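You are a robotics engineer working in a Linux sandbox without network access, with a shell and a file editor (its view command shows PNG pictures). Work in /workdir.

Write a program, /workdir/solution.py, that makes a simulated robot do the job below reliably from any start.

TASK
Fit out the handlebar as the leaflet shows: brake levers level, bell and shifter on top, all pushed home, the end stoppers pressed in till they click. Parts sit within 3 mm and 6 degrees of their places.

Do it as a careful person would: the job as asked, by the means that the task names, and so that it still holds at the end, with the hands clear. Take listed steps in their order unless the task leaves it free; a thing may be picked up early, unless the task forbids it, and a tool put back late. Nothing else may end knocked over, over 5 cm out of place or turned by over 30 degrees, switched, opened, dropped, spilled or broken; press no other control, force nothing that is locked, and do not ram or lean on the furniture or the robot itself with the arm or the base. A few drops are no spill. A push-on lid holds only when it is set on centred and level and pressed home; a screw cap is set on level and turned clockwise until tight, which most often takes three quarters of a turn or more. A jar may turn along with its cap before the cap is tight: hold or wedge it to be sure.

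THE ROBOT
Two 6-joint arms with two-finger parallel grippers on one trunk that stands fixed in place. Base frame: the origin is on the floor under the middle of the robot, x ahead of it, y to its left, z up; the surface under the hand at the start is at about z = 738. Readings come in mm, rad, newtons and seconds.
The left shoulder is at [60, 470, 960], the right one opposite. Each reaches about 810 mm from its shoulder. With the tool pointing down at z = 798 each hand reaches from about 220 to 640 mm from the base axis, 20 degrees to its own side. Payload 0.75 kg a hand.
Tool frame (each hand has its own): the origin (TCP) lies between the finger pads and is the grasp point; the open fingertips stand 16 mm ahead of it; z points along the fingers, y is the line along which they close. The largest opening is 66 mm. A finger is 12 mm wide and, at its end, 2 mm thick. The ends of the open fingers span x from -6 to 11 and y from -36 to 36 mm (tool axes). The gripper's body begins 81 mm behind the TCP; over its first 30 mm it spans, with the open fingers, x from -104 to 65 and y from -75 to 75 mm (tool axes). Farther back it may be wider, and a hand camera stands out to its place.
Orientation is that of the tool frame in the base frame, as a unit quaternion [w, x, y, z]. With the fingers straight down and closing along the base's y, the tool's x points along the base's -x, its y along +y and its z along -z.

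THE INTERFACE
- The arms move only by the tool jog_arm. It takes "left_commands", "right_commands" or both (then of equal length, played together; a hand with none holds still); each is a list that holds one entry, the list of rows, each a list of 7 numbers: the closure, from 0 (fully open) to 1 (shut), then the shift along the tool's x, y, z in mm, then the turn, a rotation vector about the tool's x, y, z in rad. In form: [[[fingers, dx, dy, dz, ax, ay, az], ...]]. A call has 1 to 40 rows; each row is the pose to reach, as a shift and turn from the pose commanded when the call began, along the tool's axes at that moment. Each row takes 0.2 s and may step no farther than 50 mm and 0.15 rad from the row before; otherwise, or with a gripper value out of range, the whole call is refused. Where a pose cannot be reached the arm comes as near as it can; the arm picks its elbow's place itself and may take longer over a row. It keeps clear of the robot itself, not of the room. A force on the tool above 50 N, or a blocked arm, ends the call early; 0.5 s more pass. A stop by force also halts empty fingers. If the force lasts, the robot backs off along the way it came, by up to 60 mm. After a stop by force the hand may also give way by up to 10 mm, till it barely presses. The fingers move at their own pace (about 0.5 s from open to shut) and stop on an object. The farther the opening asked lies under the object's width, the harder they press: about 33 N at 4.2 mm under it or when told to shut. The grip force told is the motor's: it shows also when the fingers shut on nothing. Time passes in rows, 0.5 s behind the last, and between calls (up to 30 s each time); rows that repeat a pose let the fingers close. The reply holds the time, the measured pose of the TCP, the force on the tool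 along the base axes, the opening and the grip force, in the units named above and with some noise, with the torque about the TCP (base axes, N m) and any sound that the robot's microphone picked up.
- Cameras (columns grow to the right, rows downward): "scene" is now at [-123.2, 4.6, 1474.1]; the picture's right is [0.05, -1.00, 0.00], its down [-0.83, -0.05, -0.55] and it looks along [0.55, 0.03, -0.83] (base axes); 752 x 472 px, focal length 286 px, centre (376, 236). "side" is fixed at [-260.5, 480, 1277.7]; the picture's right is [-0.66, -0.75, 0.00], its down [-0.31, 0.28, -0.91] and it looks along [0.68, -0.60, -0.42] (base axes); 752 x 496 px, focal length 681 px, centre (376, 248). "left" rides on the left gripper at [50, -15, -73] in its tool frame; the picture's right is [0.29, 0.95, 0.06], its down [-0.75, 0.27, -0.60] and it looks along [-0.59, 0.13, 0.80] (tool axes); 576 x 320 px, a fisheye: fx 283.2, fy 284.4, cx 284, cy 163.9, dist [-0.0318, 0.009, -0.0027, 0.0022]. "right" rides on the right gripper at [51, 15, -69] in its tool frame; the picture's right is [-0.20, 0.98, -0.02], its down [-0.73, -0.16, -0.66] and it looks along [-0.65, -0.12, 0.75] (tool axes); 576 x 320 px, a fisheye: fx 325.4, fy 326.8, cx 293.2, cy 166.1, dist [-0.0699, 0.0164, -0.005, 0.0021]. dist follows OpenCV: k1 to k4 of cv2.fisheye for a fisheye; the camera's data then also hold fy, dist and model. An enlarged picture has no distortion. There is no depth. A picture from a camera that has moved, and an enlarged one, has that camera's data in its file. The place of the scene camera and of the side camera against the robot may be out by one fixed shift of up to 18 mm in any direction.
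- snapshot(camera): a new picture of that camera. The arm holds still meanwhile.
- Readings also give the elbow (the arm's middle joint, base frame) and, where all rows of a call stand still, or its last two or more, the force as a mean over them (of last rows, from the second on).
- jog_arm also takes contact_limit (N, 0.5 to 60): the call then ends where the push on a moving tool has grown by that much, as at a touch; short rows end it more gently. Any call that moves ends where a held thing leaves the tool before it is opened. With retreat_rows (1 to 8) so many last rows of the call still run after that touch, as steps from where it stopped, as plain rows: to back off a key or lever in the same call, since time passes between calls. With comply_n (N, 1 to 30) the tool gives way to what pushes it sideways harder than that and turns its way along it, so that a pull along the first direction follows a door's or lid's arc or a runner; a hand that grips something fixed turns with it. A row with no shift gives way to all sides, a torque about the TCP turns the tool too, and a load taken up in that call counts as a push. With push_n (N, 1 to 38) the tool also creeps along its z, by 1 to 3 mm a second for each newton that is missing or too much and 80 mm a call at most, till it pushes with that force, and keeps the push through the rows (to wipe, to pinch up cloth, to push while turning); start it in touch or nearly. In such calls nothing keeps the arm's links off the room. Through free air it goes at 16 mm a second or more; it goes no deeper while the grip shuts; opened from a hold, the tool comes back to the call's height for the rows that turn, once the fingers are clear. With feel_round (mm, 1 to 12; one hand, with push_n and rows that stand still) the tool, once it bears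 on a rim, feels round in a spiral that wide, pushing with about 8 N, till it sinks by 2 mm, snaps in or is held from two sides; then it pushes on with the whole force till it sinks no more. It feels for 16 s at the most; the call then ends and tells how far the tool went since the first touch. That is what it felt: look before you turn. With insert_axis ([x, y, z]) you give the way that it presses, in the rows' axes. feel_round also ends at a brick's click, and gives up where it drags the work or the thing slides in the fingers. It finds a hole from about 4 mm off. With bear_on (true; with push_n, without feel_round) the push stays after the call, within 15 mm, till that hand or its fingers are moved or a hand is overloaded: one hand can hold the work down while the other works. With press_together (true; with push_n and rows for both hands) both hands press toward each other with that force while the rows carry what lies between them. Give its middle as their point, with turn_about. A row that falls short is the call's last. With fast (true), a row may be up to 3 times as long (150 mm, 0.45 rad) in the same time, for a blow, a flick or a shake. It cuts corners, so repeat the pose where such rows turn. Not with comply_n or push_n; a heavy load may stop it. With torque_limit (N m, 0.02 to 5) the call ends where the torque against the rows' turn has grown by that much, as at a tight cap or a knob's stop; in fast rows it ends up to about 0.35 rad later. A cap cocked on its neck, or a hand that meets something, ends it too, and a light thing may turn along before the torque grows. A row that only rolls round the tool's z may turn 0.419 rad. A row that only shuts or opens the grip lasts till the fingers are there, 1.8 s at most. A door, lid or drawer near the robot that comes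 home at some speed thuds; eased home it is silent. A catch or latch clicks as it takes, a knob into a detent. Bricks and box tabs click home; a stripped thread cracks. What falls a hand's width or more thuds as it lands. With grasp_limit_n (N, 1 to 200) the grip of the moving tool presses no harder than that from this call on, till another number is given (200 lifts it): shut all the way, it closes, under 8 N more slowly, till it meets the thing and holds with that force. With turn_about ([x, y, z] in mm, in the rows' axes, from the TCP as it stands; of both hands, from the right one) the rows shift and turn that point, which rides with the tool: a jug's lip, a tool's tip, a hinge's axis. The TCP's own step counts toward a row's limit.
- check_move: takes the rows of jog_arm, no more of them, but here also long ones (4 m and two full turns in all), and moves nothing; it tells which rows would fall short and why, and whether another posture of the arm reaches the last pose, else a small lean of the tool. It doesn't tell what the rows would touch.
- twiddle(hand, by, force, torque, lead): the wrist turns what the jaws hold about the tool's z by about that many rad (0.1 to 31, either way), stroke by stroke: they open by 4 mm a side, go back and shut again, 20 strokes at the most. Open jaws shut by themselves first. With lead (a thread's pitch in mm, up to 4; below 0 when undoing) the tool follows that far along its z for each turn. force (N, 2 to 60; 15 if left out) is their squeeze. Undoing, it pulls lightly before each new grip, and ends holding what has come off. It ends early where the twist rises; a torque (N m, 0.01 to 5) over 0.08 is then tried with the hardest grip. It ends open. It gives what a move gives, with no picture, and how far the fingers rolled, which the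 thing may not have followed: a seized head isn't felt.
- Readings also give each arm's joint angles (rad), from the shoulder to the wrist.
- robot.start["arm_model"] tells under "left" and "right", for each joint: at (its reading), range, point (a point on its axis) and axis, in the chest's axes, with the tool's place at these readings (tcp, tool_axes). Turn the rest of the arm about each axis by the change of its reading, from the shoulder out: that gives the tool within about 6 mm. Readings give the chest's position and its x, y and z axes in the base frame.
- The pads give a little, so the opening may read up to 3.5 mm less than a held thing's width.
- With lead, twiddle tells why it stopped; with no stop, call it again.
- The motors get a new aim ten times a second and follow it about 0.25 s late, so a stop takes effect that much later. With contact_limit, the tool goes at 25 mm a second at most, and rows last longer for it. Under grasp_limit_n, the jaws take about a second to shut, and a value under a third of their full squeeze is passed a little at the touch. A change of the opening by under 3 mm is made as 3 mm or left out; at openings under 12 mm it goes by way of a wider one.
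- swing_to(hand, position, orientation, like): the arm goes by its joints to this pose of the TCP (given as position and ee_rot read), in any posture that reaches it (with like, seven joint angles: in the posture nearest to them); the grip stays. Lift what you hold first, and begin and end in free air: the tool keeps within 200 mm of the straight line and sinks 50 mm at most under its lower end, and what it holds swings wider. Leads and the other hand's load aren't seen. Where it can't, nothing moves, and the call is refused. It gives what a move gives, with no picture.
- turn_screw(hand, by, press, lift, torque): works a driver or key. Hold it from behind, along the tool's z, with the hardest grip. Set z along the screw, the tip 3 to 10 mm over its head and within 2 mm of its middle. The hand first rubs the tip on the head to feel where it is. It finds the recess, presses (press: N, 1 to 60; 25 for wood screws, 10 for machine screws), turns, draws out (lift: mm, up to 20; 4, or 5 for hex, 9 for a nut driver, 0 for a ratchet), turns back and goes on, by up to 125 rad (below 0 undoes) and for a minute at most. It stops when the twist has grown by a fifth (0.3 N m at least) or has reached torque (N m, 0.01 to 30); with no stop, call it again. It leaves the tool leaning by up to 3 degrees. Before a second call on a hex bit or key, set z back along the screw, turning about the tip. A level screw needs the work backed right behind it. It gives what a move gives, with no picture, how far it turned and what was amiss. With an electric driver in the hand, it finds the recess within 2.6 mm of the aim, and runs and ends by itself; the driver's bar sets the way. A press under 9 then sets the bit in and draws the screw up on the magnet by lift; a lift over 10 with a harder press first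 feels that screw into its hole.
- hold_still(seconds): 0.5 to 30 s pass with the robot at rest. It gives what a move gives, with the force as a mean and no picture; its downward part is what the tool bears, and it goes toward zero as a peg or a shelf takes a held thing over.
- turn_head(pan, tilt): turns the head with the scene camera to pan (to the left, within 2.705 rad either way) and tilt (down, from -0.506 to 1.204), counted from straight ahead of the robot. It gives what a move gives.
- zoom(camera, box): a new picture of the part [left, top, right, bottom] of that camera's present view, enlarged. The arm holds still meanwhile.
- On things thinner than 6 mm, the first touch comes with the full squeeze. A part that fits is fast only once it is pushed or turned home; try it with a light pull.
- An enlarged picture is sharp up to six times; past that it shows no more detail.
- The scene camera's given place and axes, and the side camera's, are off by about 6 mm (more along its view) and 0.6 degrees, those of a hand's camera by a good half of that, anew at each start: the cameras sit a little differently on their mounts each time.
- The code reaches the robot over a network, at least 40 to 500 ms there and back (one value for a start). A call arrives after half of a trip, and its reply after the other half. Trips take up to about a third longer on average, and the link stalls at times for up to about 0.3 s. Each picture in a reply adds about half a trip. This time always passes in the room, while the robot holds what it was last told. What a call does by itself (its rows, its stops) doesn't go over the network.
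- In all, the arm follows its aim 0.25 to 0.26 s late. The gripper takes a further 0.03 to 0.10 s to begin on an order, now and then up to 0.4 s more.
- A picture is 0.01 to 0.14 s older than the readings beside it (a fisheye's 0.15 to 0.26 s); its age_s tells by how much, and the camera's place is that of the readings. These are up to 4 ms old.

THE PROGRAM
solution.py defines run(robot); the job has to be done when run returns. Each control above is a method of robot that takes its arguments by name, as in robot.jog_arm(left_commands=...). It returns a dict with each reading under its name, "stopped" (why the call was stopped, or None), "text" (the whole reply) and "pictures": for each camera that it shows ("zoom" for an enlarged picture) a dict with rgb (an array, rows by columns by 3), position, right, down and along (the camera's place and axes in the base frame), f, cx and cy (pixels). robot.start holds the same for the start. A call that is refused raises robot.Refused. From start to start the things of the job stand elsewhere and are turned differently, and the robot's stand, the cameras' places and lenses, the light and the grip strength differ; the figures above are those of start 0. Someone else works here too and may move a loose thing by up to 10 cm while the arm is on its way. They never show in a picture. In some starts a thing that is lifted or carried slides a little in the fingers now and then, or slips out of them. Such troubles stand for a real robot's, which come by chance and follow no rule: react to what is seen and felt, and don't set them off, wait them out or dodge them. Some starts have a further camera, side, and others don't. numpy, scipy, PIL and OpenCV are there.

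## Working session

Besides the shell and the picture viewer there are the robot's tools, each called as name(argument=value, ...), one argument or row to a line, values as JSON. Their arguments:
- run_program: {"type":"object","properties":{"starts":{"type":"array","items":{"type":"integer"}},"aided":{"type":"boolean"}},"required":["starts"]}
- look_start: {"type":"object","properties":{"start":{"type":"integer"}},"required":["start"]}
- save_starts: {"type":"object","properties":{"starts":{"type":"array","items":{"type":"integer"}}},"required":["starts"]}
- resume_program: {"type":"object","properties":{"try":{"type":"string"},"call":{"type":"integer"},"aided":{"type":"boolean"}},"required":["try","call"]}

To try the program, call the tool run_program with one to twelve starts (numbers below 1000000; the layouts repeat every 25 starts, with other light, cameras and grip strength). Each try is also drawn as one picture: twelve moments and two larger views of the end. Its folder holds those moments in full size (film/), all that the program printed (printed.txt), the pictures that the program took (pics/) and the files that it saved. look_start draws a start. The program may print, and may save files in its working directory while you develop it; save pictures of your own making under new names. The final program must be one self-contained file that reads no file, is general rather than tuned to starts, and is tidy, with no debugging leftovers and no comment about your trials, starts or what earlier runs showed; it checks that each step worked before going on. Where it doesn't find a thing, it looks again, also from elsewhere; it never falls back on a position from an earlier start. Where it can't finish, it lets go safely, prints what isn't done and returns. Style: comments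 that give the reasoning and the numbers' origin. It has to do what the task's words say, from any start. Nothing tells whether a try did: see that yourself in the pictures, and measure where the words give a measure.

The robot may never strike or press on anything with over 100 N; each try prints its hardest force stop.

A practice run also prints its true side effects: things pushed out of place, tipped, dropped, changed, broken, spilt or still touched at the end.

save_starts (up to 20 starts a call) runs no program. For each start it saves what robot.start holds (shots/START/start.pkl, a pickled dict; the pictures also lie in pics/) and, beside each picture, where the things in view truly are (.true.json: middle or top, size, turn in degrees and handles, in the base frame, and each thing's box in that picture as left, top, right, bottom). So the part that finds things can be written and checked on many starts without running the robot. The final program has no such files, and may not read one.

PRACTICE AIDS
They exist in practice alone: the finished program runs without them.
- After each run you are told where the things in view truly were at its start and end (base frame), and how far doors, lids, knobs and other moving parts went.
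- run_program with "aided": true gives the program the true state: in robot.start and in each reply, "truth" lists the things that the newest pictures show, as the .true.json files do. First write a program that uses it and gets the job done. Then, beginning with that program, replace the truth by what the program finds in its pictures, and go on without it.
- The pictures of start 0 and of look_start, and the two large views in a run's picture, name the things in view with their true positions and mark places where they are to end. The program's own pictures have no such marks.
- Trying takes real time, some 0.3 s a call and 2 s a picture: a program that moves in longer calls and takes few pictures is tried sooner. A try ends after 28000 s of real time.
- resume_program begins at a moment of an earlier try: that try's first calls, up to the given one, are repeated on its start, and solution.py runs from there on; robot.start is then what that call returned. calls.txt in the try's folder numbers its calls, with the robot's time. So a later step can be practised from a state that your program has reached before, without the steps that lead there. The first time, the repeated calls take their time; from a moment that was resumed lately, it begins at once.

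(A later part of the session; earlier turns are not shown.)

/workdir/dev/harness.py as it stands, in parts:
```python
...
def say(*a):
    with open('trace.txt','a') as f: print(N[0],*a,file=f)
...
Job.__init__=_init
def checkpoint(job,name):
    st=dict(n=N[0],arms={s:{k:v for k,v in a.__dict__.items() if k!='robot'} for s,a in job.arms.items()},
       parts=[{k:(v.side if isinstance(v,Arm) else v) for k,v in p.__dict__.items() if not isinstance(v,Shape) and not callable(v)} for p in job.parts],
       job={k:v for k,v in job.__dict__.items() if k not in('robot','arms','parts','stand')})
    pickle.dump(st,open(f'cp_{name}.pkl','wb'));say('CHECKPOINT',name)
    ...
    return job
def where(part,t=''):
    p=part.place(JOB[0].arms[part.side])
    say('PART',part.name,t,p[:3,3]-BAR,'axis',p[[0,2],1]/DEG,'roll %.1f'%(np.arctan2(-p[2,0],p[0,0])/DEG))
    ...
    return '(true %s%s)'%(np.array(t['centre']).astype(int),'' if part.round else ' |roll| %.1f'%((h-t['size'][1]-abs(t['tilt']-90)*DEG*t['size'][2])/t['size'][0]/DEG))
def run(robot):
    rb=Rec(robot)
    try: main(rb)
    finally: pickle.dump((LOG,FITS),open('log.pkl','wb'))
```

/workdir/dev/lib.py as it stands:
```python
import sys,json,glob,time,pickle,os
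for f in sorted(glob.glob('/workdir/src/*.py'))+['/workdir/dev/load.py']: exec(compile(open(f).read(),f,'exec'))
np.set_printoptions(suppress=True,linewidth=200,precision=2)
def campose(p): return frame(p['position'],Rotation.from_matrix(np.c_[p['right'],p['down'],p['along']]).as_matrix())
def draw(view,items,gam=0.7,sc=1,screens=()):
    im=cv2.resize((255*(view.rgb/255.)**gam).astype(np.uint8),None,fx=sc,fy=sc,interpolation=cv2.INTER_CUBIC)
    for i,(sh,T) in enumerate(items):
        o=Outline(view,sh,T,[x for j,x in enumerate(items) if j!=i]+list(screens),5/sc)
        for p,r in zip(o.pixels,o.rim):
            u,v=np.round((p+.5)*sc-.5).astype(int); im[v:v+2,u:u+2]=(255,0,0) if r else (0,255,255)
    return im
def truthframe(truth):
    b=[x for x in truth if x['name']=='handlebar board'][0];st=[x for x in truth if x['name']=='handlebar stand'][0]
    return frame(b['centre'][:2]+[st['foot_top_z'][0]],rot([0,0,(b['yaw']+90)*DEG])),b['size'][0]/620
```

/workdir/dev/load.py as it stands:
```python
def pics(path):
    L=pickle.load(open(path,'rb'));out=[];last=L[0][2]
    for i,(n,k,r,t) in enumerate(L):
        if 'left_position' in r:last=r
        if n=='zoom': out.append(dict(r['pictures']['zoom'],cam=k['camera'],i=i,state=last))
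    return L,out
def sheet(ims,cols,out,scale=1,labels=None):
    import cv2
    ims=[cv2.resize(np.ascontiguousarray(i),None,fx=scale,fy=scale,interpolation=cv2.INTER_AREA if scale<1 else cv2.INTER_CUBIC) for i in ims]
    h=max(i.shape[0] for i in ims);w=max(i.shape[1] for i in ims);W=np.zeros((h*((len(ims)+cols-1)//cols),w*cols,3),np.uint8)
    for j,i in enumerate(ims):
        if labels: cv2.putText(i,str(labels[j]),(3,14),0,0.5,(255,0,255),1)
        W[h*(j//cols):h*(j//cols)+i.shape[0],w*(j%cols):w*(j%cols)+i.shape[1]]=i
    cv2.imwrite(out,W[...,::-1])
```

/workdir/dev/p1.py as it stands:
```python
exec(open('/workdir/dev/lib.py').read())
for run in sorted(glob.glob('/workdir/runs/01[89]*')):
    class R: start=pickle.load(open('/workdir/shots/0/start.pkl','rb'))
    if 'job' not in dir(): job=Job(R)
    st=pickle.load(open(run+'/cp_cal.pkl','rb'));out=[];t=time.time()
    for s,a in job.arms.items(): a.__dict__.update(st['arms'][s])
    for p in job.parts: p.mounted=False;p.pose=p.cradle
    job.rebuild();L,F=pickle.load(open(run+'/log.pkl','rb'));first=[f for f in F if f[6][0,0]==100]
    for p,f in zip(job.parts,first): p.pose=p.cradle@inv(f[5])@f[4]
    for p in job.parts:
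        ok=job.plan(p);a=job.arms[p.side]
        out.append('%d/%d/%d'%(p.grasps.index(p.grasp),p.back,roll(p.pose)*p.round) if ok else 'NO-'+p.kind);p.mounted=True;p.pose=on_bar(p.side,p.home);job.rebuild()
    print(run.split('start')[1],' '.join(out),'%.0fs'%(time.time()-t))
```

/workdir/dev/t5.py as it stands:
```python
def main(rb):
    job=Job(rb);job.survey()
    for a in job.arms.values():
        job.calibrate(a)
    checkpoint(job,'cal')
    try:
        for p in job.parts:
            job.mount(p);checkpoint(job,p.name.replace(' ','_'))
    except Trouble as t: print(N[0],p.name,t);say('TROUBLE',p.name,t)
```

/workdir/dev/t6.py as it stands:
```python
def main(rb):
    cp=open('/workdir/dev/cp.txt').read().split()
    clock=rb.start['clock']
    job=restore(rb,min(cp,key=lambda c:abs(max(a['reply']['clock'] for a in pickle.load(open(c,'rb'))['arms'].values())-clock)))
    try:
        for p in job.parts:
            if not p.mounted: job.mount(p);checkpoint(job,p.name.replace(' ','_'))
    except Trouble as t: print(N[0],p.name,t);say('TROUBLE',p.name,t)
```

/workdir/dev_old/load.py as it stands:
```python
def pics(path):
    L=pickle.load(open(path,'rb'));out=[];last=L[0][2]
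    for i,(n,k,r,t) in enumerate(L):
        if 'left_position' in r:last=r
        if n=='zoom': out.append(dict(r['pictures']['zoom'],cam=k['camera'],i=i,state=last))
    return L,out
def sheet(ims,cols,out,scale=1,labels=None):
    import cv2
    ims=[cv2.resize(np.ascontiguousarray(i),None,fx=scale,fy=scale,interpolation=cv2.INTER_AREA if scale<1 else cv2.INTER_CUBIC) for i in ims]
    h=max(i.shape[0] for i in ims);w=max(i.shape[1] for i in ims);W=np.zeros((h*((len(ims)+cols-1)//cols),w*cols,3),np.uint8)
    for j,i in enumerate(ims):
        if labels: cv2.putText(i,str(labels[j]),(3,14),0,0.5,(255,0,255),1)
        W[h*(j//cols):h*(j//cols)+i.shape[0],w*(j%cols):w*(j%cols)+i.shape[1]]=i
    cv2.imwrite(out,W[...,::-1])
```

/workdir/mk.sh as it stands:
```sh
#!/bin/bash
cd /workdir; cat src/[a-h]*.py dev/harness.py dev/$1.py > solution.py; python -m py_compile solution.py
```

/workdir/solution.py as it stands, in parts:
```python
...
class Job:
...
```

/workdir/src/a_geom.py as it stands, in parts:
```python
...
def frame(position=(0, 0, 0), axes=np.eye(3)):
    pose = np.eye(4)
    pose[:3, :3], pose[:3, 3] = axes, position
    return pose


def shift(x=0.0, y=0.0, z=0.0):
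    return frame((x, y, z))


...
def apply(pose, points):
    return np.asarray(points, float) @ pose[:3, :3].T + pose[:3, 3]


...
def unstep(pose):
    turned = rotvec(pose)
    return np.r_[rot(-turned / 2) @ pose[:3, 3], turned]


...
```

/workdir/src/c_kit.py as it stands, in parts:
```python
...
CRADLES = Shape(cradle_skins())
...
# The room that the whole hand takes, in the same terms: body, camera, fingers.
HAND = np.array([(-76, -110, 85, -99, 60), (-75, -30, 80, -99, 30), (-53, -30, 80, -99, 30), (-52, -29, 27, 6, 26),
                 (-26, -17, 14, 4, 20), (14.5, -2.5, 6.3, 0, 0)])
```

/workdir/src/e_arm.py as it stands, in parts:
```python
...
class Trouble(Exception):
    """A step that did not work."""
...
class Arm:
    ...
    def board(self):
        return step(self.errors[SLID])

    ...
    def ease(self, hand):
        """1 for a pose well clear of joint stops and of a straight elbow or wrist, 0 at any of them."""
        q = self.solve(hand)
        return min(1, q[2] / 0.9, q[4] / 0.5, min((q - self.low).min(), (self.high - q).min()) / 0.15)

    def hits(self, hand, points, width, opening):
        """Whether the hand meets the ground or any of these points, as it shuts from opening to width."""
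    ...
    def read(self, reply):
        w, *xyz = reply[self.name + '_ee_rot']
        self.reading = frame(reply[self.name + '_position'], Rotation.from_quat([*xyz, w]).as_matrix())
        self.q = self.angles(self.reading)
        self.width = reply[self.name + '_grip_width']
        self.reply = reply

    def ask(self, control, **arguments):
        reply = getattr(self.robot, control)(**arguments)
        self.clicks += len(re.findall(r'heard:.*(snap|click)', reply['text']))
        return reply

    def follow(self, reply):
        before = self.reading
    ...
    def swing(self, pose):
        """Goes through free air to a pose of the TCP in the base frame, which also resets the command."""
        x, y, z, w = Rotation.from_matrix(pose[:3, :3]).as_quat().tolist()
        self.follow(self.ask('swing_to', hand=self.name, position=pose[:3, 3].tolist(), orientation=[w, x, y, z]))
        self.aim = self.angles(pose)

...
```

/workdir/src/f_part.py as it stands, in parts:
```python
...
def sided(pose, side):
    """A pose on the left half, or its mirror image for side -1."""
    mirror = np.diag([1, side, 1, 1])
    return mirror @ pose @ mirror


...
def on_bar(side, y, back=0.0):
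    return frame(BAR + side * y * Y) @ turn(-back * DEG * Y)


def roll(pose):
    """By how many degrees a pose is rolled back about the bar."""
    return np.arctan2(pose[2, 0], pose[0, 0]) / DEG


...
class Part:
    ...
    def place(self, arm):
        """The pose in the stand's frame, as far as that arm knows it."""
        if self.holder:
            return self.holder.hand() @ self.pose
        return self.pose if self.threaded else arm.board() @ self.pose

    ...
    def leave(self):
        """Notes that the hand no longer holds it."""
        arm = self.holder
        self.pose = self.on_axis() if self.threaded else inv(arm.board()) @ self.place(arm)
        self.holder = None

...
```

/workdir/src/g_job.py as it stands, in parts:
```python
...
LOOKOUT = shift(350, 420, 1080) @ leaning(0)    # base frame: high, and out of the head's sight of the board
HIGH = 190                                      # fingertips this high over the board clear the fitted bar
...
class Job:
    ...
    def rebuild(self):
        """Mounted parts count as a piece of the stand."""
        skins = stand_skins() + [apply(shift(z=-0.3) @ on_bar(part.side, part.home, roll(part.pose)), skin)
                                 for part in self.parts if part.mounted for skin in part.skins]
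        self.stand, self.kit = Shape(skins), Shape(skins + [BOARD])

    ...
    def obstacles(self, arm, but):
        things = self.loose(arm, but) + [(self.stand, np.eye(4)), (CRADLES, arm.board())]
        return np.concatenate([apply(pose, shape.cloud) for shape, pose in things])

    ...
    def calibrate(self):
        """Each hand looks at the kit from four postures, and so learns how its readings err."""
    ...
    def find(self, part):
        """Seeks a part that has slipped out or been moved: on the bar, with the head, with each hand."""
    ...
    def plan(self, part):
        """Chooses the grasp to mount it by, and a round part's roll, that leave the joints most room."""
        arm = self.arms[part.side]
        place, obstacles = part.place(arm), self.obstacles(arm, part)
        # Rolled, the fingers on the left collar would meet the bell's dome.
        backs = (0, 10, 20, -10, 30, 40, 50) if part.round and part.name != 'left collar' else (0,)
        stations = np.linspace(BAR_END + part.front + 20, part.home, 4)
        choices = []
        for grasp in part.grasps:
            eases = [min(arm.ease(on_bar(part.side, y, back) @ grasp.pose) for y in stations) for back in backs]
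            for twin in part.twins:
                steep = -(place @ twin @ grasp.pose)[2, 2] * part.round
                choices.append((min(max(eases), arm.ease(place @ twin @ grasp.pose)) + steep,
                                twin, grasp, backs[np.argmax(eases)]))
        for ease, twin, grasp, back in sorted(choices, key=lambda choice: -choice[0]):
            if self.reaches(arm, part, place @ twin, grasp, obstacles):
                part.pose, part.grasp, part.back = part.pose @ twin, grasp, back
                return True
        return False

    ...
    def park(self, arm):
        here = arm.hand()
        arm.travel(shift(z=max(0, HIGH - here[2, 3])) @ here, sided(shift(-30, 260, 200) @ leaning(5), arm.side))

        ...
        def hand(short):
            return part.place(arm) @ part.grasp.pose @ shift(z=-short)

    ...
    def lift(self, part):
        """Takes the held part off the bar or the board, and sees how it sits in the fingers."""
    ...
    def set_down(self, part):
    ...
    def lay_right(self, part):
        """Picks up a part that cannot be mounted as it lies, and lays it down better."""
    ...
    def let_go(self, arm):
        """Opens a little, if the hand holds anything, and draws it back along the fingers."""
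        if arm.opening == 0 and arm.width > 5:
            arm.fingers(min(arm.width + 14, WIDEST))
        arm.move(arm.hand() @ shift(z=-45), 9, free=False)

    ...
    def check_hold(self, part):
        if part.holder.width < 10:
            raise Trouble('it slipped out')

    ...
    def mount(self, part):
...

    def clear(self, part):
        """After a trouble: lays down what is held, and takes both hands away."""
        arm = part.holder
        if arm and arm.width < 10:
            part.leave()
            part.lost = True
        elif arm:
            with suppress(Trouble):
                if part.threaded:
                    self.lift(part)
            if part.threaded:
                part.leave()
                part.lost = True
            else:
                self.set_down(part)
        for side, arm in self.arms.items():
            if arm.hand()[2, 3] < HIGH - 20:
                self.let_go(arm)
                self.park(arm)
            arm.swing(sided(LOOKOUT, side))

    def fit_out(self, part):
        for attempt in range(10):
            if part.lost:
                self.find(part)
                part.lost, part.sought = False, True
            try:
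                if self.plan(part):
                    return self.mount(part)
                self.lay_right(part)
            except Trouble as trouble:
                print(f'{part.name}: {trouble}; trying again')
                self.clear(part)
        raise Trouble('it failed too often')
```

```bash
cd /workdir && cat dev_old/src_020/f_job.py; ls runs/019_start8 runs/019_start8/film; nproc; free -g
```

```text
# ---------------------------------------------------------------- the job

class Trouble(Exception):
    """A step that did not work."""


def sided(pose, side):
    """A pose on the left half, or its mirror image for side -1."""
    mirror = np.diag([1, side, 1, 1])
    return mirror @ pose @ mirror


def leaning(back, out=0.0, spin=0.0):
    """A left hand that points down with its camera outboard, spun, then leant outboard and back."""
    down = frame(axes=np.transpose([Y, X, -Z]))
    return turn(-back * DEG * Y) @ turn(-out * DEG * X) @ turn(spin * DEG * Z) @ down


def on_bar(side, y, back=0.0):
    return frame(BAR + side * y * Y) @ turn(-back * DEG * Y)


def roll(pose):
    """By how many degrees a pose is rolled back about the bar."""
    return np.arctan2(pose[2, 0], pose[0, 0]) / DEG


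def upright(pose):
    """The same pose of a round part, rolled about its axis till its z points up."""
    across = unit(np.cross(pose[:3, 1], Z))
    return frame(pose[:3, 3], np.transpose([across, pose[:3, 1], np.cross(across, pose[:3, 1])]))


class Part:
    """A part of the kit: pose is in the board's frame, the hand's or, once it is mounted, the stand's."""

    def __init__(self, kind, side, skins, rack, front, home, grasps, opening):
        self.kind, self.side = kind, side
        self.name = f"{'left' if side > 0 else 'right'} {kind}"
        self.skins = skins if side > 0 else mirrored(skins)
        self.shape = Shape(self.skins)
        self.pose = sided(rack, side)
        self.front, self.home, self.opening = front, home, opening
        self.grasps = [sided(grasp, side) for grasp in grasps]
        self.round = kind in ('collar', 'grip', 'stopper')
        self.latches = kind not in ('collar', 'grip')
        self.holder, self.mounted, self.back = None, False, 0

    def place(self, arm):
        """The pose in the stand's frame, as far as that arm knows it."""
        if self.holder:
            return self.holder.hand() @ self.pose
        return self.pose if self.mounted else arm.board() @ self.pose

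    def hand_for(self, y):
        """Where the hand has to be for the held part to sit on the bar at y."""
        return on_bar(self.side, y, self.back) @ inv(self.pose)

    def along(self):
        return self.side * self.place(self.holder)[1, 3]

    def threaded(self):
        """The held part's pose once the bar has drawn it onto its axis, pivoting between the fingers."""
        place, pinch = self.place(self.holder), self.holder.hand()[:3, 3]
        was, now = (pinch - place[:3, 3]) * [1, 0, 1], (pinch - BAR) * [1, 0, 1]
        return on_bar(self.side, self.along(), roll(place) + np.cross(now, was)[1] / (was @ now + 40) / DEG)


def leaflet_order():
    def over_top(height):
        return [shift(z=height) @ turn(-spin * DEG * Z) @ leaning(back, 0, 90) @ shift(z=7)
                for spin, back in ((0, 30), (0, 40), (15, 40), (15, 48), (15, 55))]

    def across(y, depth, *leans):
        return [shift(y=y) @ leaning(back, out) @ shift(z=depth) for back, out in leans]

    lever = (lever_skins(), frame((-36.7, 165.6, 30.3), rot(np.radians([18.5, 22.5, 0]))), 9, 94,
             across(0, 4, (50, 0), (50, 10), (50, -8), (50, 20)), 38)
    bell = (bell_skins(), shift(-45, 70, 21.7), 8, 111, over_top(26.5), 62)
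    shifter = (shifter_skins(), shift(-45, 70, 21.7), 8, 111, over_top(27.5), 50)
    collar = ([ring(9.85)], shift(-120, 120, 26.6), 5, 124, across(8, 8, (0, 31), (-10, 31)), 46)
    grip = (grip_skins(), shift(-120, 225, 26.6), 54, 183, across(-10, 8, (0, 10), (0, 0)), 48)
    stopper = (stopper_skins(), shift(-120, 50, 26.5), 18, BAR_END, across(9, 7, (0, 25), (-10, 25)), 46)
    return [Part(kind, side, *figures) for kind, figures, sides in (
        ('lever', lever, (1, -1)), ('bell', bell, (1,)), ('shifter', shifter, (-1,)),
        ('collar', collar, (1, -1)), ('grip', grip, (1, -1)), ('stopper', stopper, (1, -1))) for side in sides]


class Job:
    def __init__(self, robot):
        self.robot = robot
        self.arms = {1: Arm(robot, 'left', 1), -1: Arm(robot, 'right', -1)}
        self.parts = leaflet_order()
        self.stand = STAND

    def screens(self, arm, but=None):
        back = inv(arm.camera())
        things = [(part.shape, back @ part.place(arm)) for part in self.parts if part is not but and not part.mounted]
        return arm.finger_screens() + things + ([(self.stand, back)] if but else [])

    def look(self, arm, target, mm=0.7):
        """Takes a picture and finds in it the stand, which may have slid by about mm."""
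        view = arm.view(target, 0.58)
        if not arm.learn_place(view, self.stand, self.screens(arm), (mm, 8)):
            raise Trouble('the handlebar is not to be seen')
        return view

    def measure(self, arm, view, part, mm, degrees, prior=None):
        back, place = inv(arm.camera()), part.place(arm)
        scatter = scatter_of(mm, np.ones(3) * degrees * [1, 0.01 if part.round else 1, 1])
        found = best_fit(view, part.shape, back @ (place if prior is None else prior), scatter,
                         self.screens(arm, part))
        if found.score > POOR_FIT:
            part.pose = part.pose @ inv(back @ place) @ found.pose
        return found.score > POOR_FIT

    def survey(self):
        for side, arm in self.arms.items():
            arm.swing(sided(shift(350, 420, 1080) @ leaning(0), side))
        self.robot.turn_head(pan=0, tilt=0.87)
        picture = self.robot.zoom(camera='scene', box=[126, 79, 626, 393])['pictures']['zoom']
        camera, view = picture_pose(picture), View(picture)
        guesses = [shift(430, y, z) @ turn(yaw * DEG * Z)
                   for y in (-100, 100) for z in (690, 715, 740) for yaw in range(-24, 25, 3)]
        found = max((fit(view, STAND_AND_BOARD, inv(camera) @ guess, scatter_of(20, (1, 1, 3)))
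                     for guess in sweep(View(picture, 160 / picture['f']), camera, STAND_AND_BOARD, guesses, 105)),
                    key=lambda f: f.score)
        if found.score < 0.5:
            raise Trouble('the handlebar is not to be seen')
        kit = camera @ scaled(found.pose, 0.96)
        for side, arm in self.arms.items():
            arm.kit = frame(kit[:3, 3], rot(rotvec(kit) * Z))

    def calibrate(self, arm):
        for k, pose in enumerate((shift(-20, 300, 250) @ leaning(0), shift(-90, 110, 200) @ leaning(15, 0, 80),
                                  shift(-60, 300, 150) @ leaning(40, -10), shift(-100, 250, 120) @ leaning(0))):
            arm.travel(sided(pose, arm.side))
            view = arm.view(arm.hand()[:3, 3], 0.7)
            arm.learn_place(view, STAND_AND_BOARD, self.screens(arm))
            if k in (1, 3):
                arm.learn_bracket(view)
        self.park(arm)

    def plan(self, arm, part):
        """The grasp, and for a round part its roll on the bar, that leave the joints the most room."""
        def ease(choice):
            grasp, back = choice
            places = [on_bar(part.side, y, back) for y in np.linspace(BAR_END + part.front + 20, part.home, 4)]
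            return min(arm.ease(place @ grasp) for place in places + [part.place(arm)])

        backs = (0, 10, 20, -10, 30, 40, 50) if part.round and part.name != 'left collar' else (0,)
        grasp, part.back = max(((grasp, back) for grasp in part.grasps for back in backs), key=ease)
        return grasp

    def park(self, arm):
        here = arm.hand()
        arm.travel(shift(z=max(0, 190 - here[2, 3])) @ here, sided(shift(-30, 260, 200) @ leaning(5), arm.side))

    def pick(self, part):
        arm = self.arms[part.side]
        grasp = self.plan(arm, part)

        def hand(short):
            return (upright(part.place(arm)) if part.round else part.place(arm)) @ grasp @ shift(z=-short)

        def see(mm, degrees):
            if not self.measure(arm, arm.view(part.place(arm)[:3, 3], 0.58), part, mm, degrees):
                raise Trouble('not seen')

        arm.opening = part.opening
        arm.travel(shift(z=70) @ hand(45), hand(45))
        see((10, 15 if part.kind not in ('bell', 'shifter') else 20, 1.5), (2, 2, 9))
        arm.move(hand(16), 8)
        see(2, 2)
        arm.settle(hand(15), 2)
        arm.move(hand(0), 4, free=False)
        if arm.miss(hand(0)) > 1.3:
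            arm.move(hand(0), free=False)
        arm.fingers(0)
        part.pose, part.holder = inv(arm.hand()) @ hand(0) @ inv(grasp), arm
        arm.move(shift(z=45) @ arm.hand(), 9, free=False)
        if arm.width < 20:
            raise Trouble('it slipped out')
        see(2, 4)

    def see_held(self, part, slid=0.7, threaded=False):
        arm = part.holder
        if arm.width < 20:
            raise Trouble('it slipped out')
        view = self.look(arm, part.place(arm)[:3, 3], slid)
        if threaded:
            seen = self.measure(arm, view, part, (0.4, 2, 0.4), (1.5, 1.5 if part.kind == 'lever' else 3, 1.5), part.threaded())
        else:
            seen = self.measure(arm, view, part, 1.5, 3)
        if not seen:
            raise Trouble('it is not seen in the hand')

    def offer(self, part):
        arm, mouth = part.holder, BAR_END + part.front
        here = arm.hand()
        arm.travel(shift(z=140 - here[2, 3]) @ here, shift(-90, 0, 15) @ part.hand_for(mouth + 45),
                   part.hand_for(mouth + 30))
        self.see_held(part, 3)
        arm.move(part.hand_for(mouth + 10), 4)
        self.see_held(part)
        arm.move(part.hand_for(mouth + 3), 2)
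        arm.settle(part.hand_for(mouth + 3), 1.2)

    def wiggle(self, part, radius):
        """Circles the part about the bar's axis while it bears lightly on whatever stops it."""
        arm, ahead = part.holder, part.hand_for(part.along() - 6)
        turns = np.arange(1, 25) / 8
        offsets = [rot(2 * np.pi * t * Y) @ (radius * min(t / 1.5, 1, 2 * (3 - t)) * X) for t in turns]
        arm.play([arm.solve(frame(offset) @ ahead) for offset in offsets], free=False)

    def slide(self, part, y, stride):
        for radius in (0, 1.3, 2, 3):
            if radius:
                self.wiggle(part, radius)
            part.holder.move(part.hand_for(y), stride, free=False)
            if part.along() < y + 3.5:
                return
            self.see_held(part)
        raise Trouble('it sticks')

    def thread(self, part):
        y = BAR_END + part.front - 8
        self.slide(part, y, 1.5)
        for advance in (12, 30, 40, 40, 40):
            if y > part.home + 10:
                y = max(y - advance, part.home + 5)
                self.slide(part, y, 4)
                self.see_held(part, threaded=True)

    def hold_bar(self, arm):
        hand = max((on_bar(arm.side, 200, back) @ sided(leaning(0, 10), arm.side) for back in (10, 20, 0, 30, 40)),
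                   key=arm.ease)
        arm.opening = 50
        arm.travel(hand @ shift(z=-75), hand @ shift(z=-30))
        self.look(arm, BAR + arm.side * 150 * Y, 3)
        arm.move(hand @ shift(z=7), 6)
        arm.settle(hand @ shift(z=7), 1.5)
        arm.fingers(0)

    def askew(self, part):
        return 0 if part.round else abs(roll(part.threaded()))

    def square(self, part):
        """Sets the roll right on a short run inward, which leaves every joint's friction taken up that way."""
        for _ in range(3):
            if self.askew(part) > 1.8:
                part.holder.move(part.hand_for(part.home + 16), 4, free=False)
                part.holder.move(part.hand_for(part.home + 4), 3, free=False)
                self.see_held(part, threaded=True)

    def press(self, part, first):
        arm, helper, inward = part.holder, self.arms[-part.side], -part.side * Y
        start, hold = arm.hand(), helper.hand()
        for newtons in (2, *range(first, 34, 3)):
            if newtons > 6:
                helper.bear(hold, -(newtons - 4) * inward)
            arm.bear(shift(y=(arm.hand() - start)[1, 3]) @ start, newtons * inward)
            if arm.heard + helper.heard:
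                break
            if newtons > 6:
                self.see_held(part, threaded=True)
            if self.askew(part) > 3.5:
                break
        for easing in range(newtons // 8 * 8, -1, -8):
            arm.bear(arm.hand(), easing * inward)
            helper.bear(helper.hand(), -max(easing - 4, 0) * inward)
        return newtons

    def push_home(self, part):
        arm, helper, inward = part.holder, self.arms[-part.side], -part.side * Y
        if not part.latches:
            for newtons in (3, 5, 0):
                arm.bear(part.hand_for(part.along()), newtons * inward)
            return
        newtons = 5
        for _ in range(4):
            self.square(part)
            newtons = self.press(part, min(max(newtons, 5), 11))
            if arm.heard + helper.heard:
                return
        raise Trouble('it does not click home')

    def let_go(self, arm, opening):
        arm.fingers(opening)
        arm.move(arm.hand() @ shift(z=-45), 9, free=False)

    def mount(self, part):
        arm, helper = self.arms[part.side], self.arms[-part.side]
        if part.latches:
            self.hold_bar(helper)
        self.pick(part)
        self.offer(part)
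        arm.heard, helper.heard = [], []
        self.thread(part)
        self.push_home(part)
        place = on_bar(part.side, part.home, roll(part.place(arm)))
        part.pose, part.holder = inv(arm.board()) @ place, None
        self.let_go(arm, part.opening)
        if part.latches:
            self.let_go(helper, 50)
            self.park(helper)
        self.measure(arm, self.look(arm, place[:3, 3], 2), part, (0.4, 2, 0.4), (1, 3, 1), place)
        part.pose, part.mounted = part.place(arm), True
        self.rebuild()
        self.park(arm)

    def rebuild(self):
        self.stand = Shape(stand_skins() + [apply(shift(z=-0.3) @ on_bar(part.side, part.home, roll(part.pose)), skin)
                                            for part in self.parts if part.mounted for skin in part.skins])
runs/019_start8:
calls.txt
cp_cal.pkl
cp_left_bell.pkl
cp_left_collar.pkl
cp_left_grip.pkl
cp_left_lever.pkl
cp_left_stopper.pkl
cp_right_collar.pkl
cp_right_grip.pkl
cp_right_lever.pkl
cp_right_shifter.pkl
cp_right_stopper.pkl
film
film.png
log.pkl
pics
printed.txt
solution.py
trace.txt

runs/019_start8/film:
00_0s.png
01_22s.png
02_61s.png
03_88s.png
04_132s.png
05_175s.png
06_252s.png
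07_312s.png
08_433s.png
09_535s.png
10_698s.png
11_773s.png
2
               total        used        free      shared  buff/cache   available
Mem:               3           0           3           0           0           3
Swap:              0           0           0
```

View /workdir/start0/pics/000_scene.png

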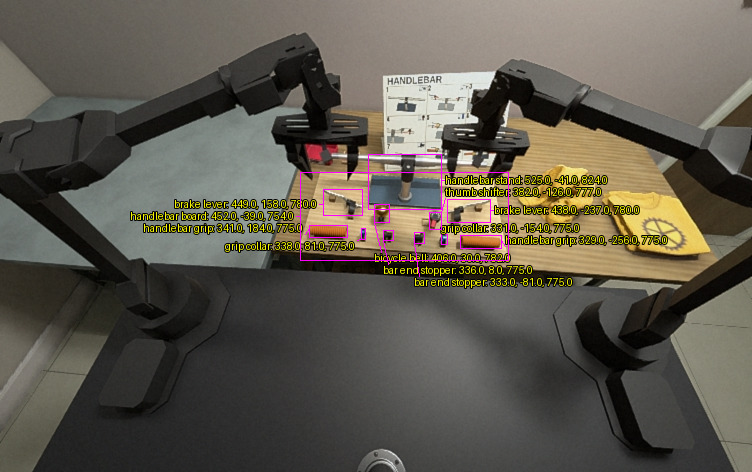

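```bash
cd /workdir && cat > dev/p2.py <<'E'
exec(open('/workdir/dev/lib.py').read())
for run in ['018_start18','018_start2','018_start3','018_start7','019_start13','019_start23']:
    run='/workdir/runs/'+run
    class R: start=pickle.load(open('/workdir/shots/0/start.pkl','rb'))
    if 'job' not in dir(): job=Job(R)
    st=pickle.load(open(run+'/cp_cal.pkl','rb'))
    for s,a in job.arms.items(): a.__dict__.update(st['arms'][s])
    for p in job.parts: p.mounted=False;p.pose=p.cradle
    job.rebuild();L,F=pickle.load(open(run+'/log.pkl','rb'));first=[f for f in F if f[6][0,0]==100]
    for p,f in zip(job.parts,first): p.pose=p.cradle@inv(f[5])@f[4]
    for p in job.parts:
        a=job.arms[p.side]
        if p.kind=='collar' and not job.plan(p):
            print(run,p.name,unstep(inv(p.cradle)@p.pose))
            ob=job.obstacles(a,p)
            for tw in [p.twins[0],p.twins[2],p.twins[-2],p.twins[-4],p.twins[-6]]:
                g=p.grasps[0];pl=p.place(a)@tw;h=pl@g.pose;b=h@shift(z=-45)
                way=[h,b]+[frame((b[0,3],b[1,3],max(z,b[2,3])),h[:3,:3]) for z in (85,HIGH)]
                print(' ',round(roll(tw)),'self',a.hits(h,apply(pl,p.shape.cloud),g.width,g.opening),[(round(a.ease(w),2),bool(a.hits(w,ob,g.width,g.opening))) for w in way],[q.name for q in job.parts if q is not p and not q.mounted and a.hits(h,apply(q.place(a),q.shape.cloud),g.width,g.opening)],a.hits(h,apply(a.board(),CRADLES.cloud),g.width,g.opening))
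        p.mounted=True;p.pose=on_bar(p.side,p.home);job.rebuild()
E
python dev/p2.py
```

```text
/workdir/runs/018_start18 right collar [ 1.09  1.65 -0.48 -0.01  0.   -0.01]
  0 self False [(1, True), (1, False), (1, False), (1, False)] ['right grip'] False
  -10 self False [(1, True), (1, False), (1, False), (1, False)] ['right grip'] False
  10 self False [(1, True), (1, False), (1, False), (1, False)] ['right grip'] False
  20 self False [(np.float64(0.6), True), (np.float64(0.66), False), (np.float64(0.76), False), (1, False)] ['right grip'] True
  30 self False [(np.float64(0.21), True), (np.float64(0.23), False), (np.float64(0.28), False), (np.float64(0.76), False)] ['right grip'] True
/workdir/runs/018_start2 right collar [0. 0. 0. 0. 0. 0.]
  0 self False [(1, True), (1, False), (1, False), (1, False)] ['right grip'] False
  -10 self False [(1, True), (1, False), (1, False), (1, False)] ['right grip'] False
  10 self False [(np.float64(0.79), True), (np.float64(0.89), False), (np.float64(0.99), False), (1, False)] ['right grip'] False
  20 self False [(np.float64(0.36), True), (np.float64(0.42), False), (np.float64(0.52), False), (1, False)] ['right grip'] False
  30 self False [(np.float64(0.19), True), (np.float64(0.16), False), (np.float64(0.07), False), (np.float64(0.57), False)] ['right grip'] True
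/workdir/runs/018_start3 right collar [0. 0. 0. 0. 0. 0.]
  0 self False [(np.float64(0.9), True), (1, False), (1, False), (1, False)] ['right grip'] False
  -10 self False [(1, True), (1, False), (1, False), (1, False)] ['right grip'] False
  10 self False [(np.float64(0.48), True), (np.float64(0.58), False), (np.float64(0.7), False), (1, False)] ['right grip'] False
  20 self False [(np.float64(0.1), True), (np.float64(0.11), False), (np.float64(0.26), False), (np.float64(0.92), False)] ['right grip'] True
  30 self False [(np.float64(0.47), True), (np.float64(0.43), False), (np.float64(0.33), False), (np.float64(0.68), False)] ['right grip'] True
/workdir/runs/018_start7 left collar [0. 0. 0. 0. 0. 0.]
  0 self False [(np.float64(0.76), True), (np.float64(0.87), False), (np.float64(0.98), False), (1, False)] ['left grip'] False
  -10 self False [(1, True), (1, False), (1, False), (1, False)] ['left grip'] False
  10 self False [(np.float64(0.35), True), (np.float64(0.44), False), (np.float64(0.56), False), (1, False)] ['left grip'] False
  20 self False [(np.float64(0.05), True), (np.float64(0.06), False), (np.float64(0.21), False), (np.float64(0.85), False)] ['left grip'] False
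  30 self False [(np.float64(0.48), True), (np.float64(0.47), False), (np.float64(0.41), False), (np.float64(0.71), False)] ['left grip'] True
/workdir/runs/019_start13 right collar [0. 0. 0. 0. 0. 0.]
  0 self False [(np.float64(0.86), True), (np.float64(0.97), False), (1, False), (1, False)] ['right grip'] False
  -10 self False [(1, True), (1, False), (1, False), (1, False)] ['right grip'] False
  10 self False [(np.float64(0.44), True), (np.float64(0.53), False), (np.float64(0.65), False), (1, False)] ['right grip'] False
  20 self False [(np.float64(0.04), True), (np.float64(0.1), False), (np.float64(0.26), False), (np.float64(0.89), False)] ['right grip'] False
  30 self False [(np.float64(0.48), True), (np.float64(0.46), False), (np.float64(0.4), False), (np.float64(0.71), False)] ['right grip'] True
/workdir/runs/019_start23 right collar [ 1.09  0.01 -0.41  0.01  0.    0.  ]
  0 self False [(1, True), (1, False), (1, False), (1, False)] ['right grip'] False
  -10 self False [(1, True), (1, False), (1, False), (1, False)] ['right grip'] False
  10 self False [(np.float64(0.67), True), (np.float64(0.75), False), (np.float64(0.86), False), (1, False)] ['right grip'] False
  20 self False [(np.float64(0.25), True), (np.float64(0.29), False), (np.float64(0.39), False), (np.float64(0.93), False)] ['right grip'] True
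  30 self False [(np.float64(-0.05), True), (np.float64(0.09), False), (np.float64(0.06), False), (np.float64(0.53), False)] ['right grip'] True
```

```bash
cd /workdir && python - <<'E'
s=open('src/c_kit.py').read()
s=s.replace("(-76, -110, 85, -99, 60), (-75, -30, 80, -99, 30), (-53, -30, 80, -99, 30), (-52, -29, 27, 6, 26)","(-78, -110, 72, -99, 60), (-77, -30, 72, -99, 30), (-57, -30, 72, -99, 30), (-56, -29, 27, 6, 26)")
open('src/c_kit.py','w').write(s)
E
python dev/p1.py
```

```text
0 0/0/0 0/0/0 1/0/0 0/0/0 0/0/0 0/0/179 1/30/0 1/10/0 0/0/0 0/0/0 0s
1 0/0/0 0/0/0 0/0/0 1/0/0 0/0/180 0/10/0 1/0/0 1/20/0 0/0/-10 0/0/0 0s
18 2/0/0 1/0/0 0/0/0 3/0/0 0/0/179 0/40/0 1/0/0 1/50/0 0/0/-10 0/30/0 0s
2 0/0/0 0/0/0 0/0/0 2/0/0 0/0/170 0/30/0 1/0/0 1/40/0 0/0/-20 0/20/0 0s
3 2/0/0 0/0/0 0/0/0 2/0/0 0/0/0 0/10/-10 1/10/0 1/30/0 0/0/0 0/0/0 0s
5 0/0/0 2/0/0 1/0/0 0/0/0 0/0/-10 0/0/0 1/20/0 1/10/0 0/0/0 0/0/0 0s
6 0/0/0 0/0/0 0/0/0 1/0/0 0/0/179 0/20/0 1/0/0 1/30/0 0/0/-19 0/10/0 0s
7 0/0/0 0/0/0 1/0/0 0/0/0 0/0/-10 0/0/180 1/30/0 1/0/0 0/0/0 0/0/-10 0s
1 0/0/0 0/0/0 0/0/0 1/0/0 0/0/-179 0/10/0 1/0/0 1/20/0 0/0/-10 0/0/0 0s
10 0/0/0 0/0/0 0/0/0 0/0/0 0/0/-19 0/10/-179 1/0/0 1/20/0 0/0/-10 0/10/0 1s
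11 2/0/0 0/0/0 0/0/0 0/0/0 0/0/0 0/0/-19 1/10/0 1/0/0 0/0/0 0/0/-9 0s
12 0/0/0 0/0/0 0/0/0 1/0/0 0/0/170 0/10/-10 1/0/0 1/20/0 0/0/-20 0/0/0 0s
13 2/0/0 0/0/0 0/0/0 2/0/0 0/0/180 0/10/-10 1/0/0 1/30/0 0/0/-10 0/0/0 0s
14 2/0/0 0/0/0 0/0/0 1/0/0 0/0/0 0/20/0 1/20/0 1/30/0 0/0/0 0/10/0 0s
15 0/0/0 0/0/0 0/0/0 1/0/0 0/0/0 0/0/-9 1/20/0 1/20/0 0/0/0 0/0/0 1s
16 2/0/0 0/0/0 0/0/0 0/0/0 0/0/0 0/0/-9 1/20/0 1/10/0 0/0/0 0/0/0 1s
17 0/0/0 0/0/0 0/0/0 1/0/0 0/0/-179 0/20/0 1/0/0 1/30/0 0/0/-9 0/10/0 0s
19 2/0/0 0/0/0 0/0/0 0/0/0 0/0/0 0/0/-9 1/20/0 1/10/0 0/0/0 0/0/0 0s
23 0/0/0 1/0/0 0/0/0 2/0/0 0/0/-179 0/30/0 1/0/0 1/40/0 0/0/-9 0/20/0 1s
8 2/0/0 0/0/0 0/0/0 0/0/0 0/0/0 0/0/-170 1/20/0 1/10/0 0/0/0 0/0/-9 0s
```

```bash
cd /workdir && python - <<'E'
s=open('src/g_job.py').read()
old=s[s.index("            for twin in part.twins:\n                steep"):s.index("        for ease, twin, grasp, back in sorted")]
new='''            for twin in part.twins:
                # A round part is best taken from straight above and from its outboard end.
                plain = (0.5 * (place @ twin)[1, 1] - 3 * (place @ twin @ grasp.pose)[2, 2]) * part.round
                choices.append((min(max(eases), arm.ease(place @ twin @ grasp.pose)) + plain,
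                                twin, grasp, backs[np.argmax(eases)]))
'''
s=s.replace(old,new)
old=s[s.index("    def clear(self, part):"):]
new='''    def clear(self, part):
        """After a trouble: lays down what is held, and takes both hands away."""
        arm = part.holder
        if arm:
            with suppress(Trouble):
                self.check_hold(part)
                if part.threaded:
                    self.lift(part)
                self.set_down(part)
        if part.holder:
            part.leave()
            part.lost = True
        for arm in self.arms.values():
            with suppress(Trouble):
                if arm.hand()[2, 3] < HIGH - 20:
                    self.let_go(arm)
                    self.park(arm)
        self.withdraw()

    def withdraw(self):
        for side, arm in self.arms.items():
            arm.swing(sided(LOOKOUT, side))

    def fit_out(self, part):
        for attempt in range(10):
            if part.lost:
                self.find(part)
                part.lost, part.sought = False, True
            try:
                if self.plan(part):
                    return self.mount(part)
                self.lay_right(part)
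            except Trouble as trouble:
                print(f'{part.name}: {trouble}; trying again')
                self.clear(part)
                if attempt % 3 == 2:
                    self.calibrate()
        raise Trouble('it failed too often')


def run(robot):
    job = Job(robot)
    try:
        job.calibrate()
        for part in job.parts:
            job.fit_out(part)
        job.withdraw()
    except Trouble as trouble:
        print(f'Stopped: {trouble}.')
    missing = [part.name for part in job.parts if not part.mounted]
    print('Not mounted: ' + ', '.join(missing) + '.' if missing else 'The handlebar is fitted out.')
'''
s=s.replace(old,new)
s=s.replace('''        for side, arm in self.arms.items():
            arm.swing(sided(LOOKOUT, side))
        for pan, tilt''','''        self.withdraw()
        for pan, tilt''')
open('src/g_job.py','w').write(s)
s=open('src/e_arm.py').read()
s=s.replace('''        reply = getattr(self.robot, control)(**arguments)
''','''        try:
            reply = getattr(self.robot, control)(**arguments)
        except self.robot.Refused as refusal:
            raise Trouble(f'the robot refused: {refusal}') from refusal
''')
open('src/e_arm.py','w').write(s)
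s=open('dev/harness.py').read()
a=s.index("def checkpoint(job,name):");b=s.index("def where(part")
s=s[:a]+'''PK=('pose','threaded','mounted','lost','sought','back')
def checkpoint(job,name):
    st=dict(n=N[0],arms={s:{k:v for k,v in a.__dict__.items() if k!='robot'} for s,a in job.arms.items()},
       parts=[dict({k:getattr(p,k) for k in PK},holder=p.holder and p.holder.side) for p in job.parts])
    pickle.dump(st,open(f'cp_{name}.pkl','wb'));say('CHECKPOINT',name)
def restore(rb,path):
    st=pickle.load(open(path,'rb'));N[0]=st['n'];now=rb.start
    rb.start=pickle.load(open('/workdir/shots/0/start.pkl','rb'));job=Job(rb);rb.start=now
    for s,a in job.arms.items(): a.__dict__.update(st['arms'][s])
    for p,d in zip(job.parts,st['parts']):
        p.holder=job.arms.get(d['holder'])
        for k in PK:
            if k in d: setattr(p,k,d[k])
        p.threaded|=p.mounted
    job.rebuild()
    return job
def resumed(rb):
    cp=open('/workdir/dev/cp.txt').read().split();clock=rb.start['clock']
    return restore(rb,min(cp,key=lambda c:abs(max(a['reply']['clock'] for a in pickle.load(open(c,'rb'))['arms'].values())-clock)))
def traced(name):
    f=getattr(Job,name)
    def g(self,*a,**k):
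        t=time.process_time();say('>>',name,*[x.name for x in a if hasattr(x,'name')])
        try: r=f(self,*a,**k)
        except Trouble as e: say('TROUBLE',name,e);raise
        if time.process_time()-t>3 and name.startswith('plan'): say('<<',name,'%.0fs'%(time.process_time()-t))
        if name=='calibrate': checkpoint(self,'cal%d'%N[0])
        if name=='fit_out': checkpoint(self,a[0].name.replace(' ','_'))
        if name in('clear','find'): checkpoint(self,name+str(N[0]))
        return r
    setattr(Job,name,g)
for n_ in 'calibrate fit_out clear find inspect lay_right set_down mount press_stopper plan_place wiggle'.split(): traced(n_)
'''+s[b:]
s=s.replace("def run(robot):","real_run=run\ndef run(robot):")
open('dev/harness.py','w').write(s)
open('dev/t5.py','w').write('''def main(rb): real_run(rb)
''')
open('dev/t6.py','w').write('''def main(rb):
    job=resumed(rb)
    try:
        for p in job.parts:
            if not p.mounted: job.fit_out(p)
    except Trouble as t: print(N[0],p.name,t)
''')
E
./mk.sh t5 && echo ok
```

```text
ok
```

run_program(
  starts=[2,18],
  aided=true,
)

```text
start 2: the program ran to its end; ended at 803 s after 405 calls; force stops 0; side effects: none; picture: runs/021_start2/film.png
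truly, at the start (base frame, mm): grip collar middle [263.0, 211.0, 780.0], turned 14.0 degrees; handlebar grip middle [238.0, 306.0, 780.0], turned -166.0 degrees; grip collar middle [318.0, -7.0, 780.0], turned 14.0 degrees; handlebar grip middle [342.0, -102.0, 780.0], turned -166.0 degrees; brake lever middle [345.0, 305.0, 782.0], turned 16.0 degrees; bicycle bell middle [338.0, 182.0, 786.0], turned 14.0 degrees; bar end stopper middle [280.0, 143.0, 780.0], turned 14.0 degrees; brake lever middle [438.0, -55.0, 784.0], turned 10.0 degrees; thumb shifter middle [364.0, 53.0, 781.0], turned 14.0 degrees; bar end stopper middle [301.0, 61.0, 780.0], turned 14.0 degrees; handlebar stand middle [467.0, 147.0, 827.0], turned -76.0 degrees; handlebar board middle [399.0, 130.0, 759.0], turned -76.0 degrees; rusty bearing middle [576.0, 386.0, 768.0], turned 104.0 degrees
truly, at the end (base frame, mm): grip collar middle [263.0, 211.0, 780.0], turned 14.0 degrees; handlebar grip middle [239.0, 306.0, 780.0], turned -166.0 degrees; grip collar middle [318.0, -7.0, 780.0], turned 14.0 degrees; handlebar grip middle [342.0, -102.0, 780.0], turned -166.0 degrees; brake lever middle [474.0, 255.0, 872.0], turned 6.0 degrees; bicycle bell middle [446.0, 234.0, 883.0], turned 6.0 degrees; bar end stopper middle [280.0, 143.0, 780.0], turned 14.0 degrees; brake lever middle [502.0, 12.0, 873.0], turned 6.0 degrees; thumb shifter middle [487.0, -1.0, 865.0], turned -174.0 degrees; bar end stopper middle [301.0, 61.0, 780.0], turned 14.0 degrees; rusty bearing middle [576.0, 386.0, 768.0], turned 104.0 degrees; yellow cycling jersey middle [618.0, -334.0, 779.0], its own corners (two of the hem, then the upper outer ends) [[657.0, -386.0, 746.0], [599.0, -349.0, 746.0], [603.0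, -229.0, 746.0], [651.0, -301.0, 745.0]], the middle of its top edge [635.0, -314.0, 821.0], 17% lying open; handlebar stand middle [443.0, 128.0, 827.0], turned -84.0 degrees; scrap tray middle [607.0, 492.0, 758.0], turned -82.0 degrees; folded yellow jersey middle [595.0, -602.0, 775.0], turned -75.0 degrees; handlebar board middle [399.0, 129.0, 759.0], turned -76.0 degrees
left lever: it does not latch level; trying again
right shifter: stopped in row 9 (right hand): the held thing left the tool; the commanded pose is now the measured one; trying again
right shifter: it lies where no hand can take it; trying again
right shifter: it lies where no hand can take it; trying again
right shifter: it lies where no hand can take it; trying again
right shifter: it lies where no hand can take it; trying again
right shifter: it lies where no hand can take it; trying again
right shifter: it lies where no hand can take it; trying again
right shifter: it lies where no hand can take it; trying again
right shifter: it lies where no hand can take it; trying again
right shifter: it lies where no hand can take it; trying again
Stopped: it failed too often.
Not mounted: right shifter, left collar, right collar, left grip, right grip, left stopper, right stopper.

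start 18: the program ran to its end; ended at 1926 s after 819 calls; force stops 2, the hardest at 50 N; side effects: none; picture: runs/021_start18/film.png
truly, at the start (base frame, mm): grip collar middle [336.0, 216.0, 778.0], turned 12.0 degrees; handlebar grip middle [315.0, 314.0, 778.0], turned -168.0 degrees; grip collar middle [385.0, -6.0, 778.0], turned 12.0 degrees; handlebar grip middle [406.0, -104.0, 778.0], turned -168.0 degrees; brake lever middle [423.0, 315.0, 783.0], turned 17.0 degrees; bicycle bell middle [412.0, 184.0, 785.0], turned 12.0 degrees; bar end stopper middle [352.0, 147.0, 778.0], turned 12.0 degrees; brake lever middle [505.0, -60.0, 783.0], turned 8.0 degrees; thumb shifter middle [448.0, 34.0, 780.0], turned -1.0 degrees; bar end stopper middle [370.0, 63.0, 778.0], turned 12.0 degrees; handlebar board middle [472.0, 129.0, 757.0], turned -78.0 degrees; handlebar stand middle [542.0, 144.0, 826.0], turned -78.0 degrees
truly, at the end (base frame, mm): grip collar middle [523.0, 252.0, 872.0], turned 20.0 degrees; handlebar grip middle [504.0, 305.0, 872.0], turned -160.0 degrees; grip collar middle [602.0, 29.0, 872.0], turned 20.0 degrees; handlebar grip middle [752.0, -128.0, 757.0], turned 20.0 degrees; brake lever middle [546.0, 266.0, 872.0], turned 20.0 degrees; bicycle bell middle [523.0, 239.0, 883.0], turned 20.0 degrees; bar end stopper middle [470.0, 527.0, 751.0], turned 31.0 degrees; brake lever middle [630.0, 33.0, 872.0], turned 20.0 degrees; thumb shifter middle [588.0, 37.0, 879.0], turned 20.0 degrees; bar end stopper middle [377.0, 61.0, 778.0], turned 12.0 degrees; rusty bearing middle [658.0, 379.0, 766.0], turned 102.0 degrees; handlebar stand middle [545.0, 134.0, 826.0], turned -70.0 degrees; yellow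 cycling jersey middle [675.0, -342.0, 777.0], its own corners (two of the hem, then the upper outer ends) [[712.0, -395.0, 744.0], [656.0, -356.0, 744.0], [664.0, -236.0, 744.0], [709.0, -310.0, 743.0]], the middle of its top edge [693.0, -322.0, 819.0], 17% lying open
left stopper: it is not where it should be; trying again
left stopper: stopped in row 5 (right hand): the force on the tool passed its limit at 50 N (the readings are from after the stop); the commanded pose is now the measured one; trying again
left stopper: it is not where it should be; trying again
left stopper: it does not click; trying again
left stopper: it does not click; trying again
left stopper: stopped in row 4 (right hand): the force on the tool passed its limit at 50 N (the readings are from after the stop); the commanded pose is now the measured one; trying again
left stopper: it is not where it should be; trying again
left stopper: it does not click; trying again
left stopper: it does not click; trying again
left stopper: the handlebar is not to be seen; trying again
Stopped: it failed too often.
Not mounted: left stopper, right stopper.
```

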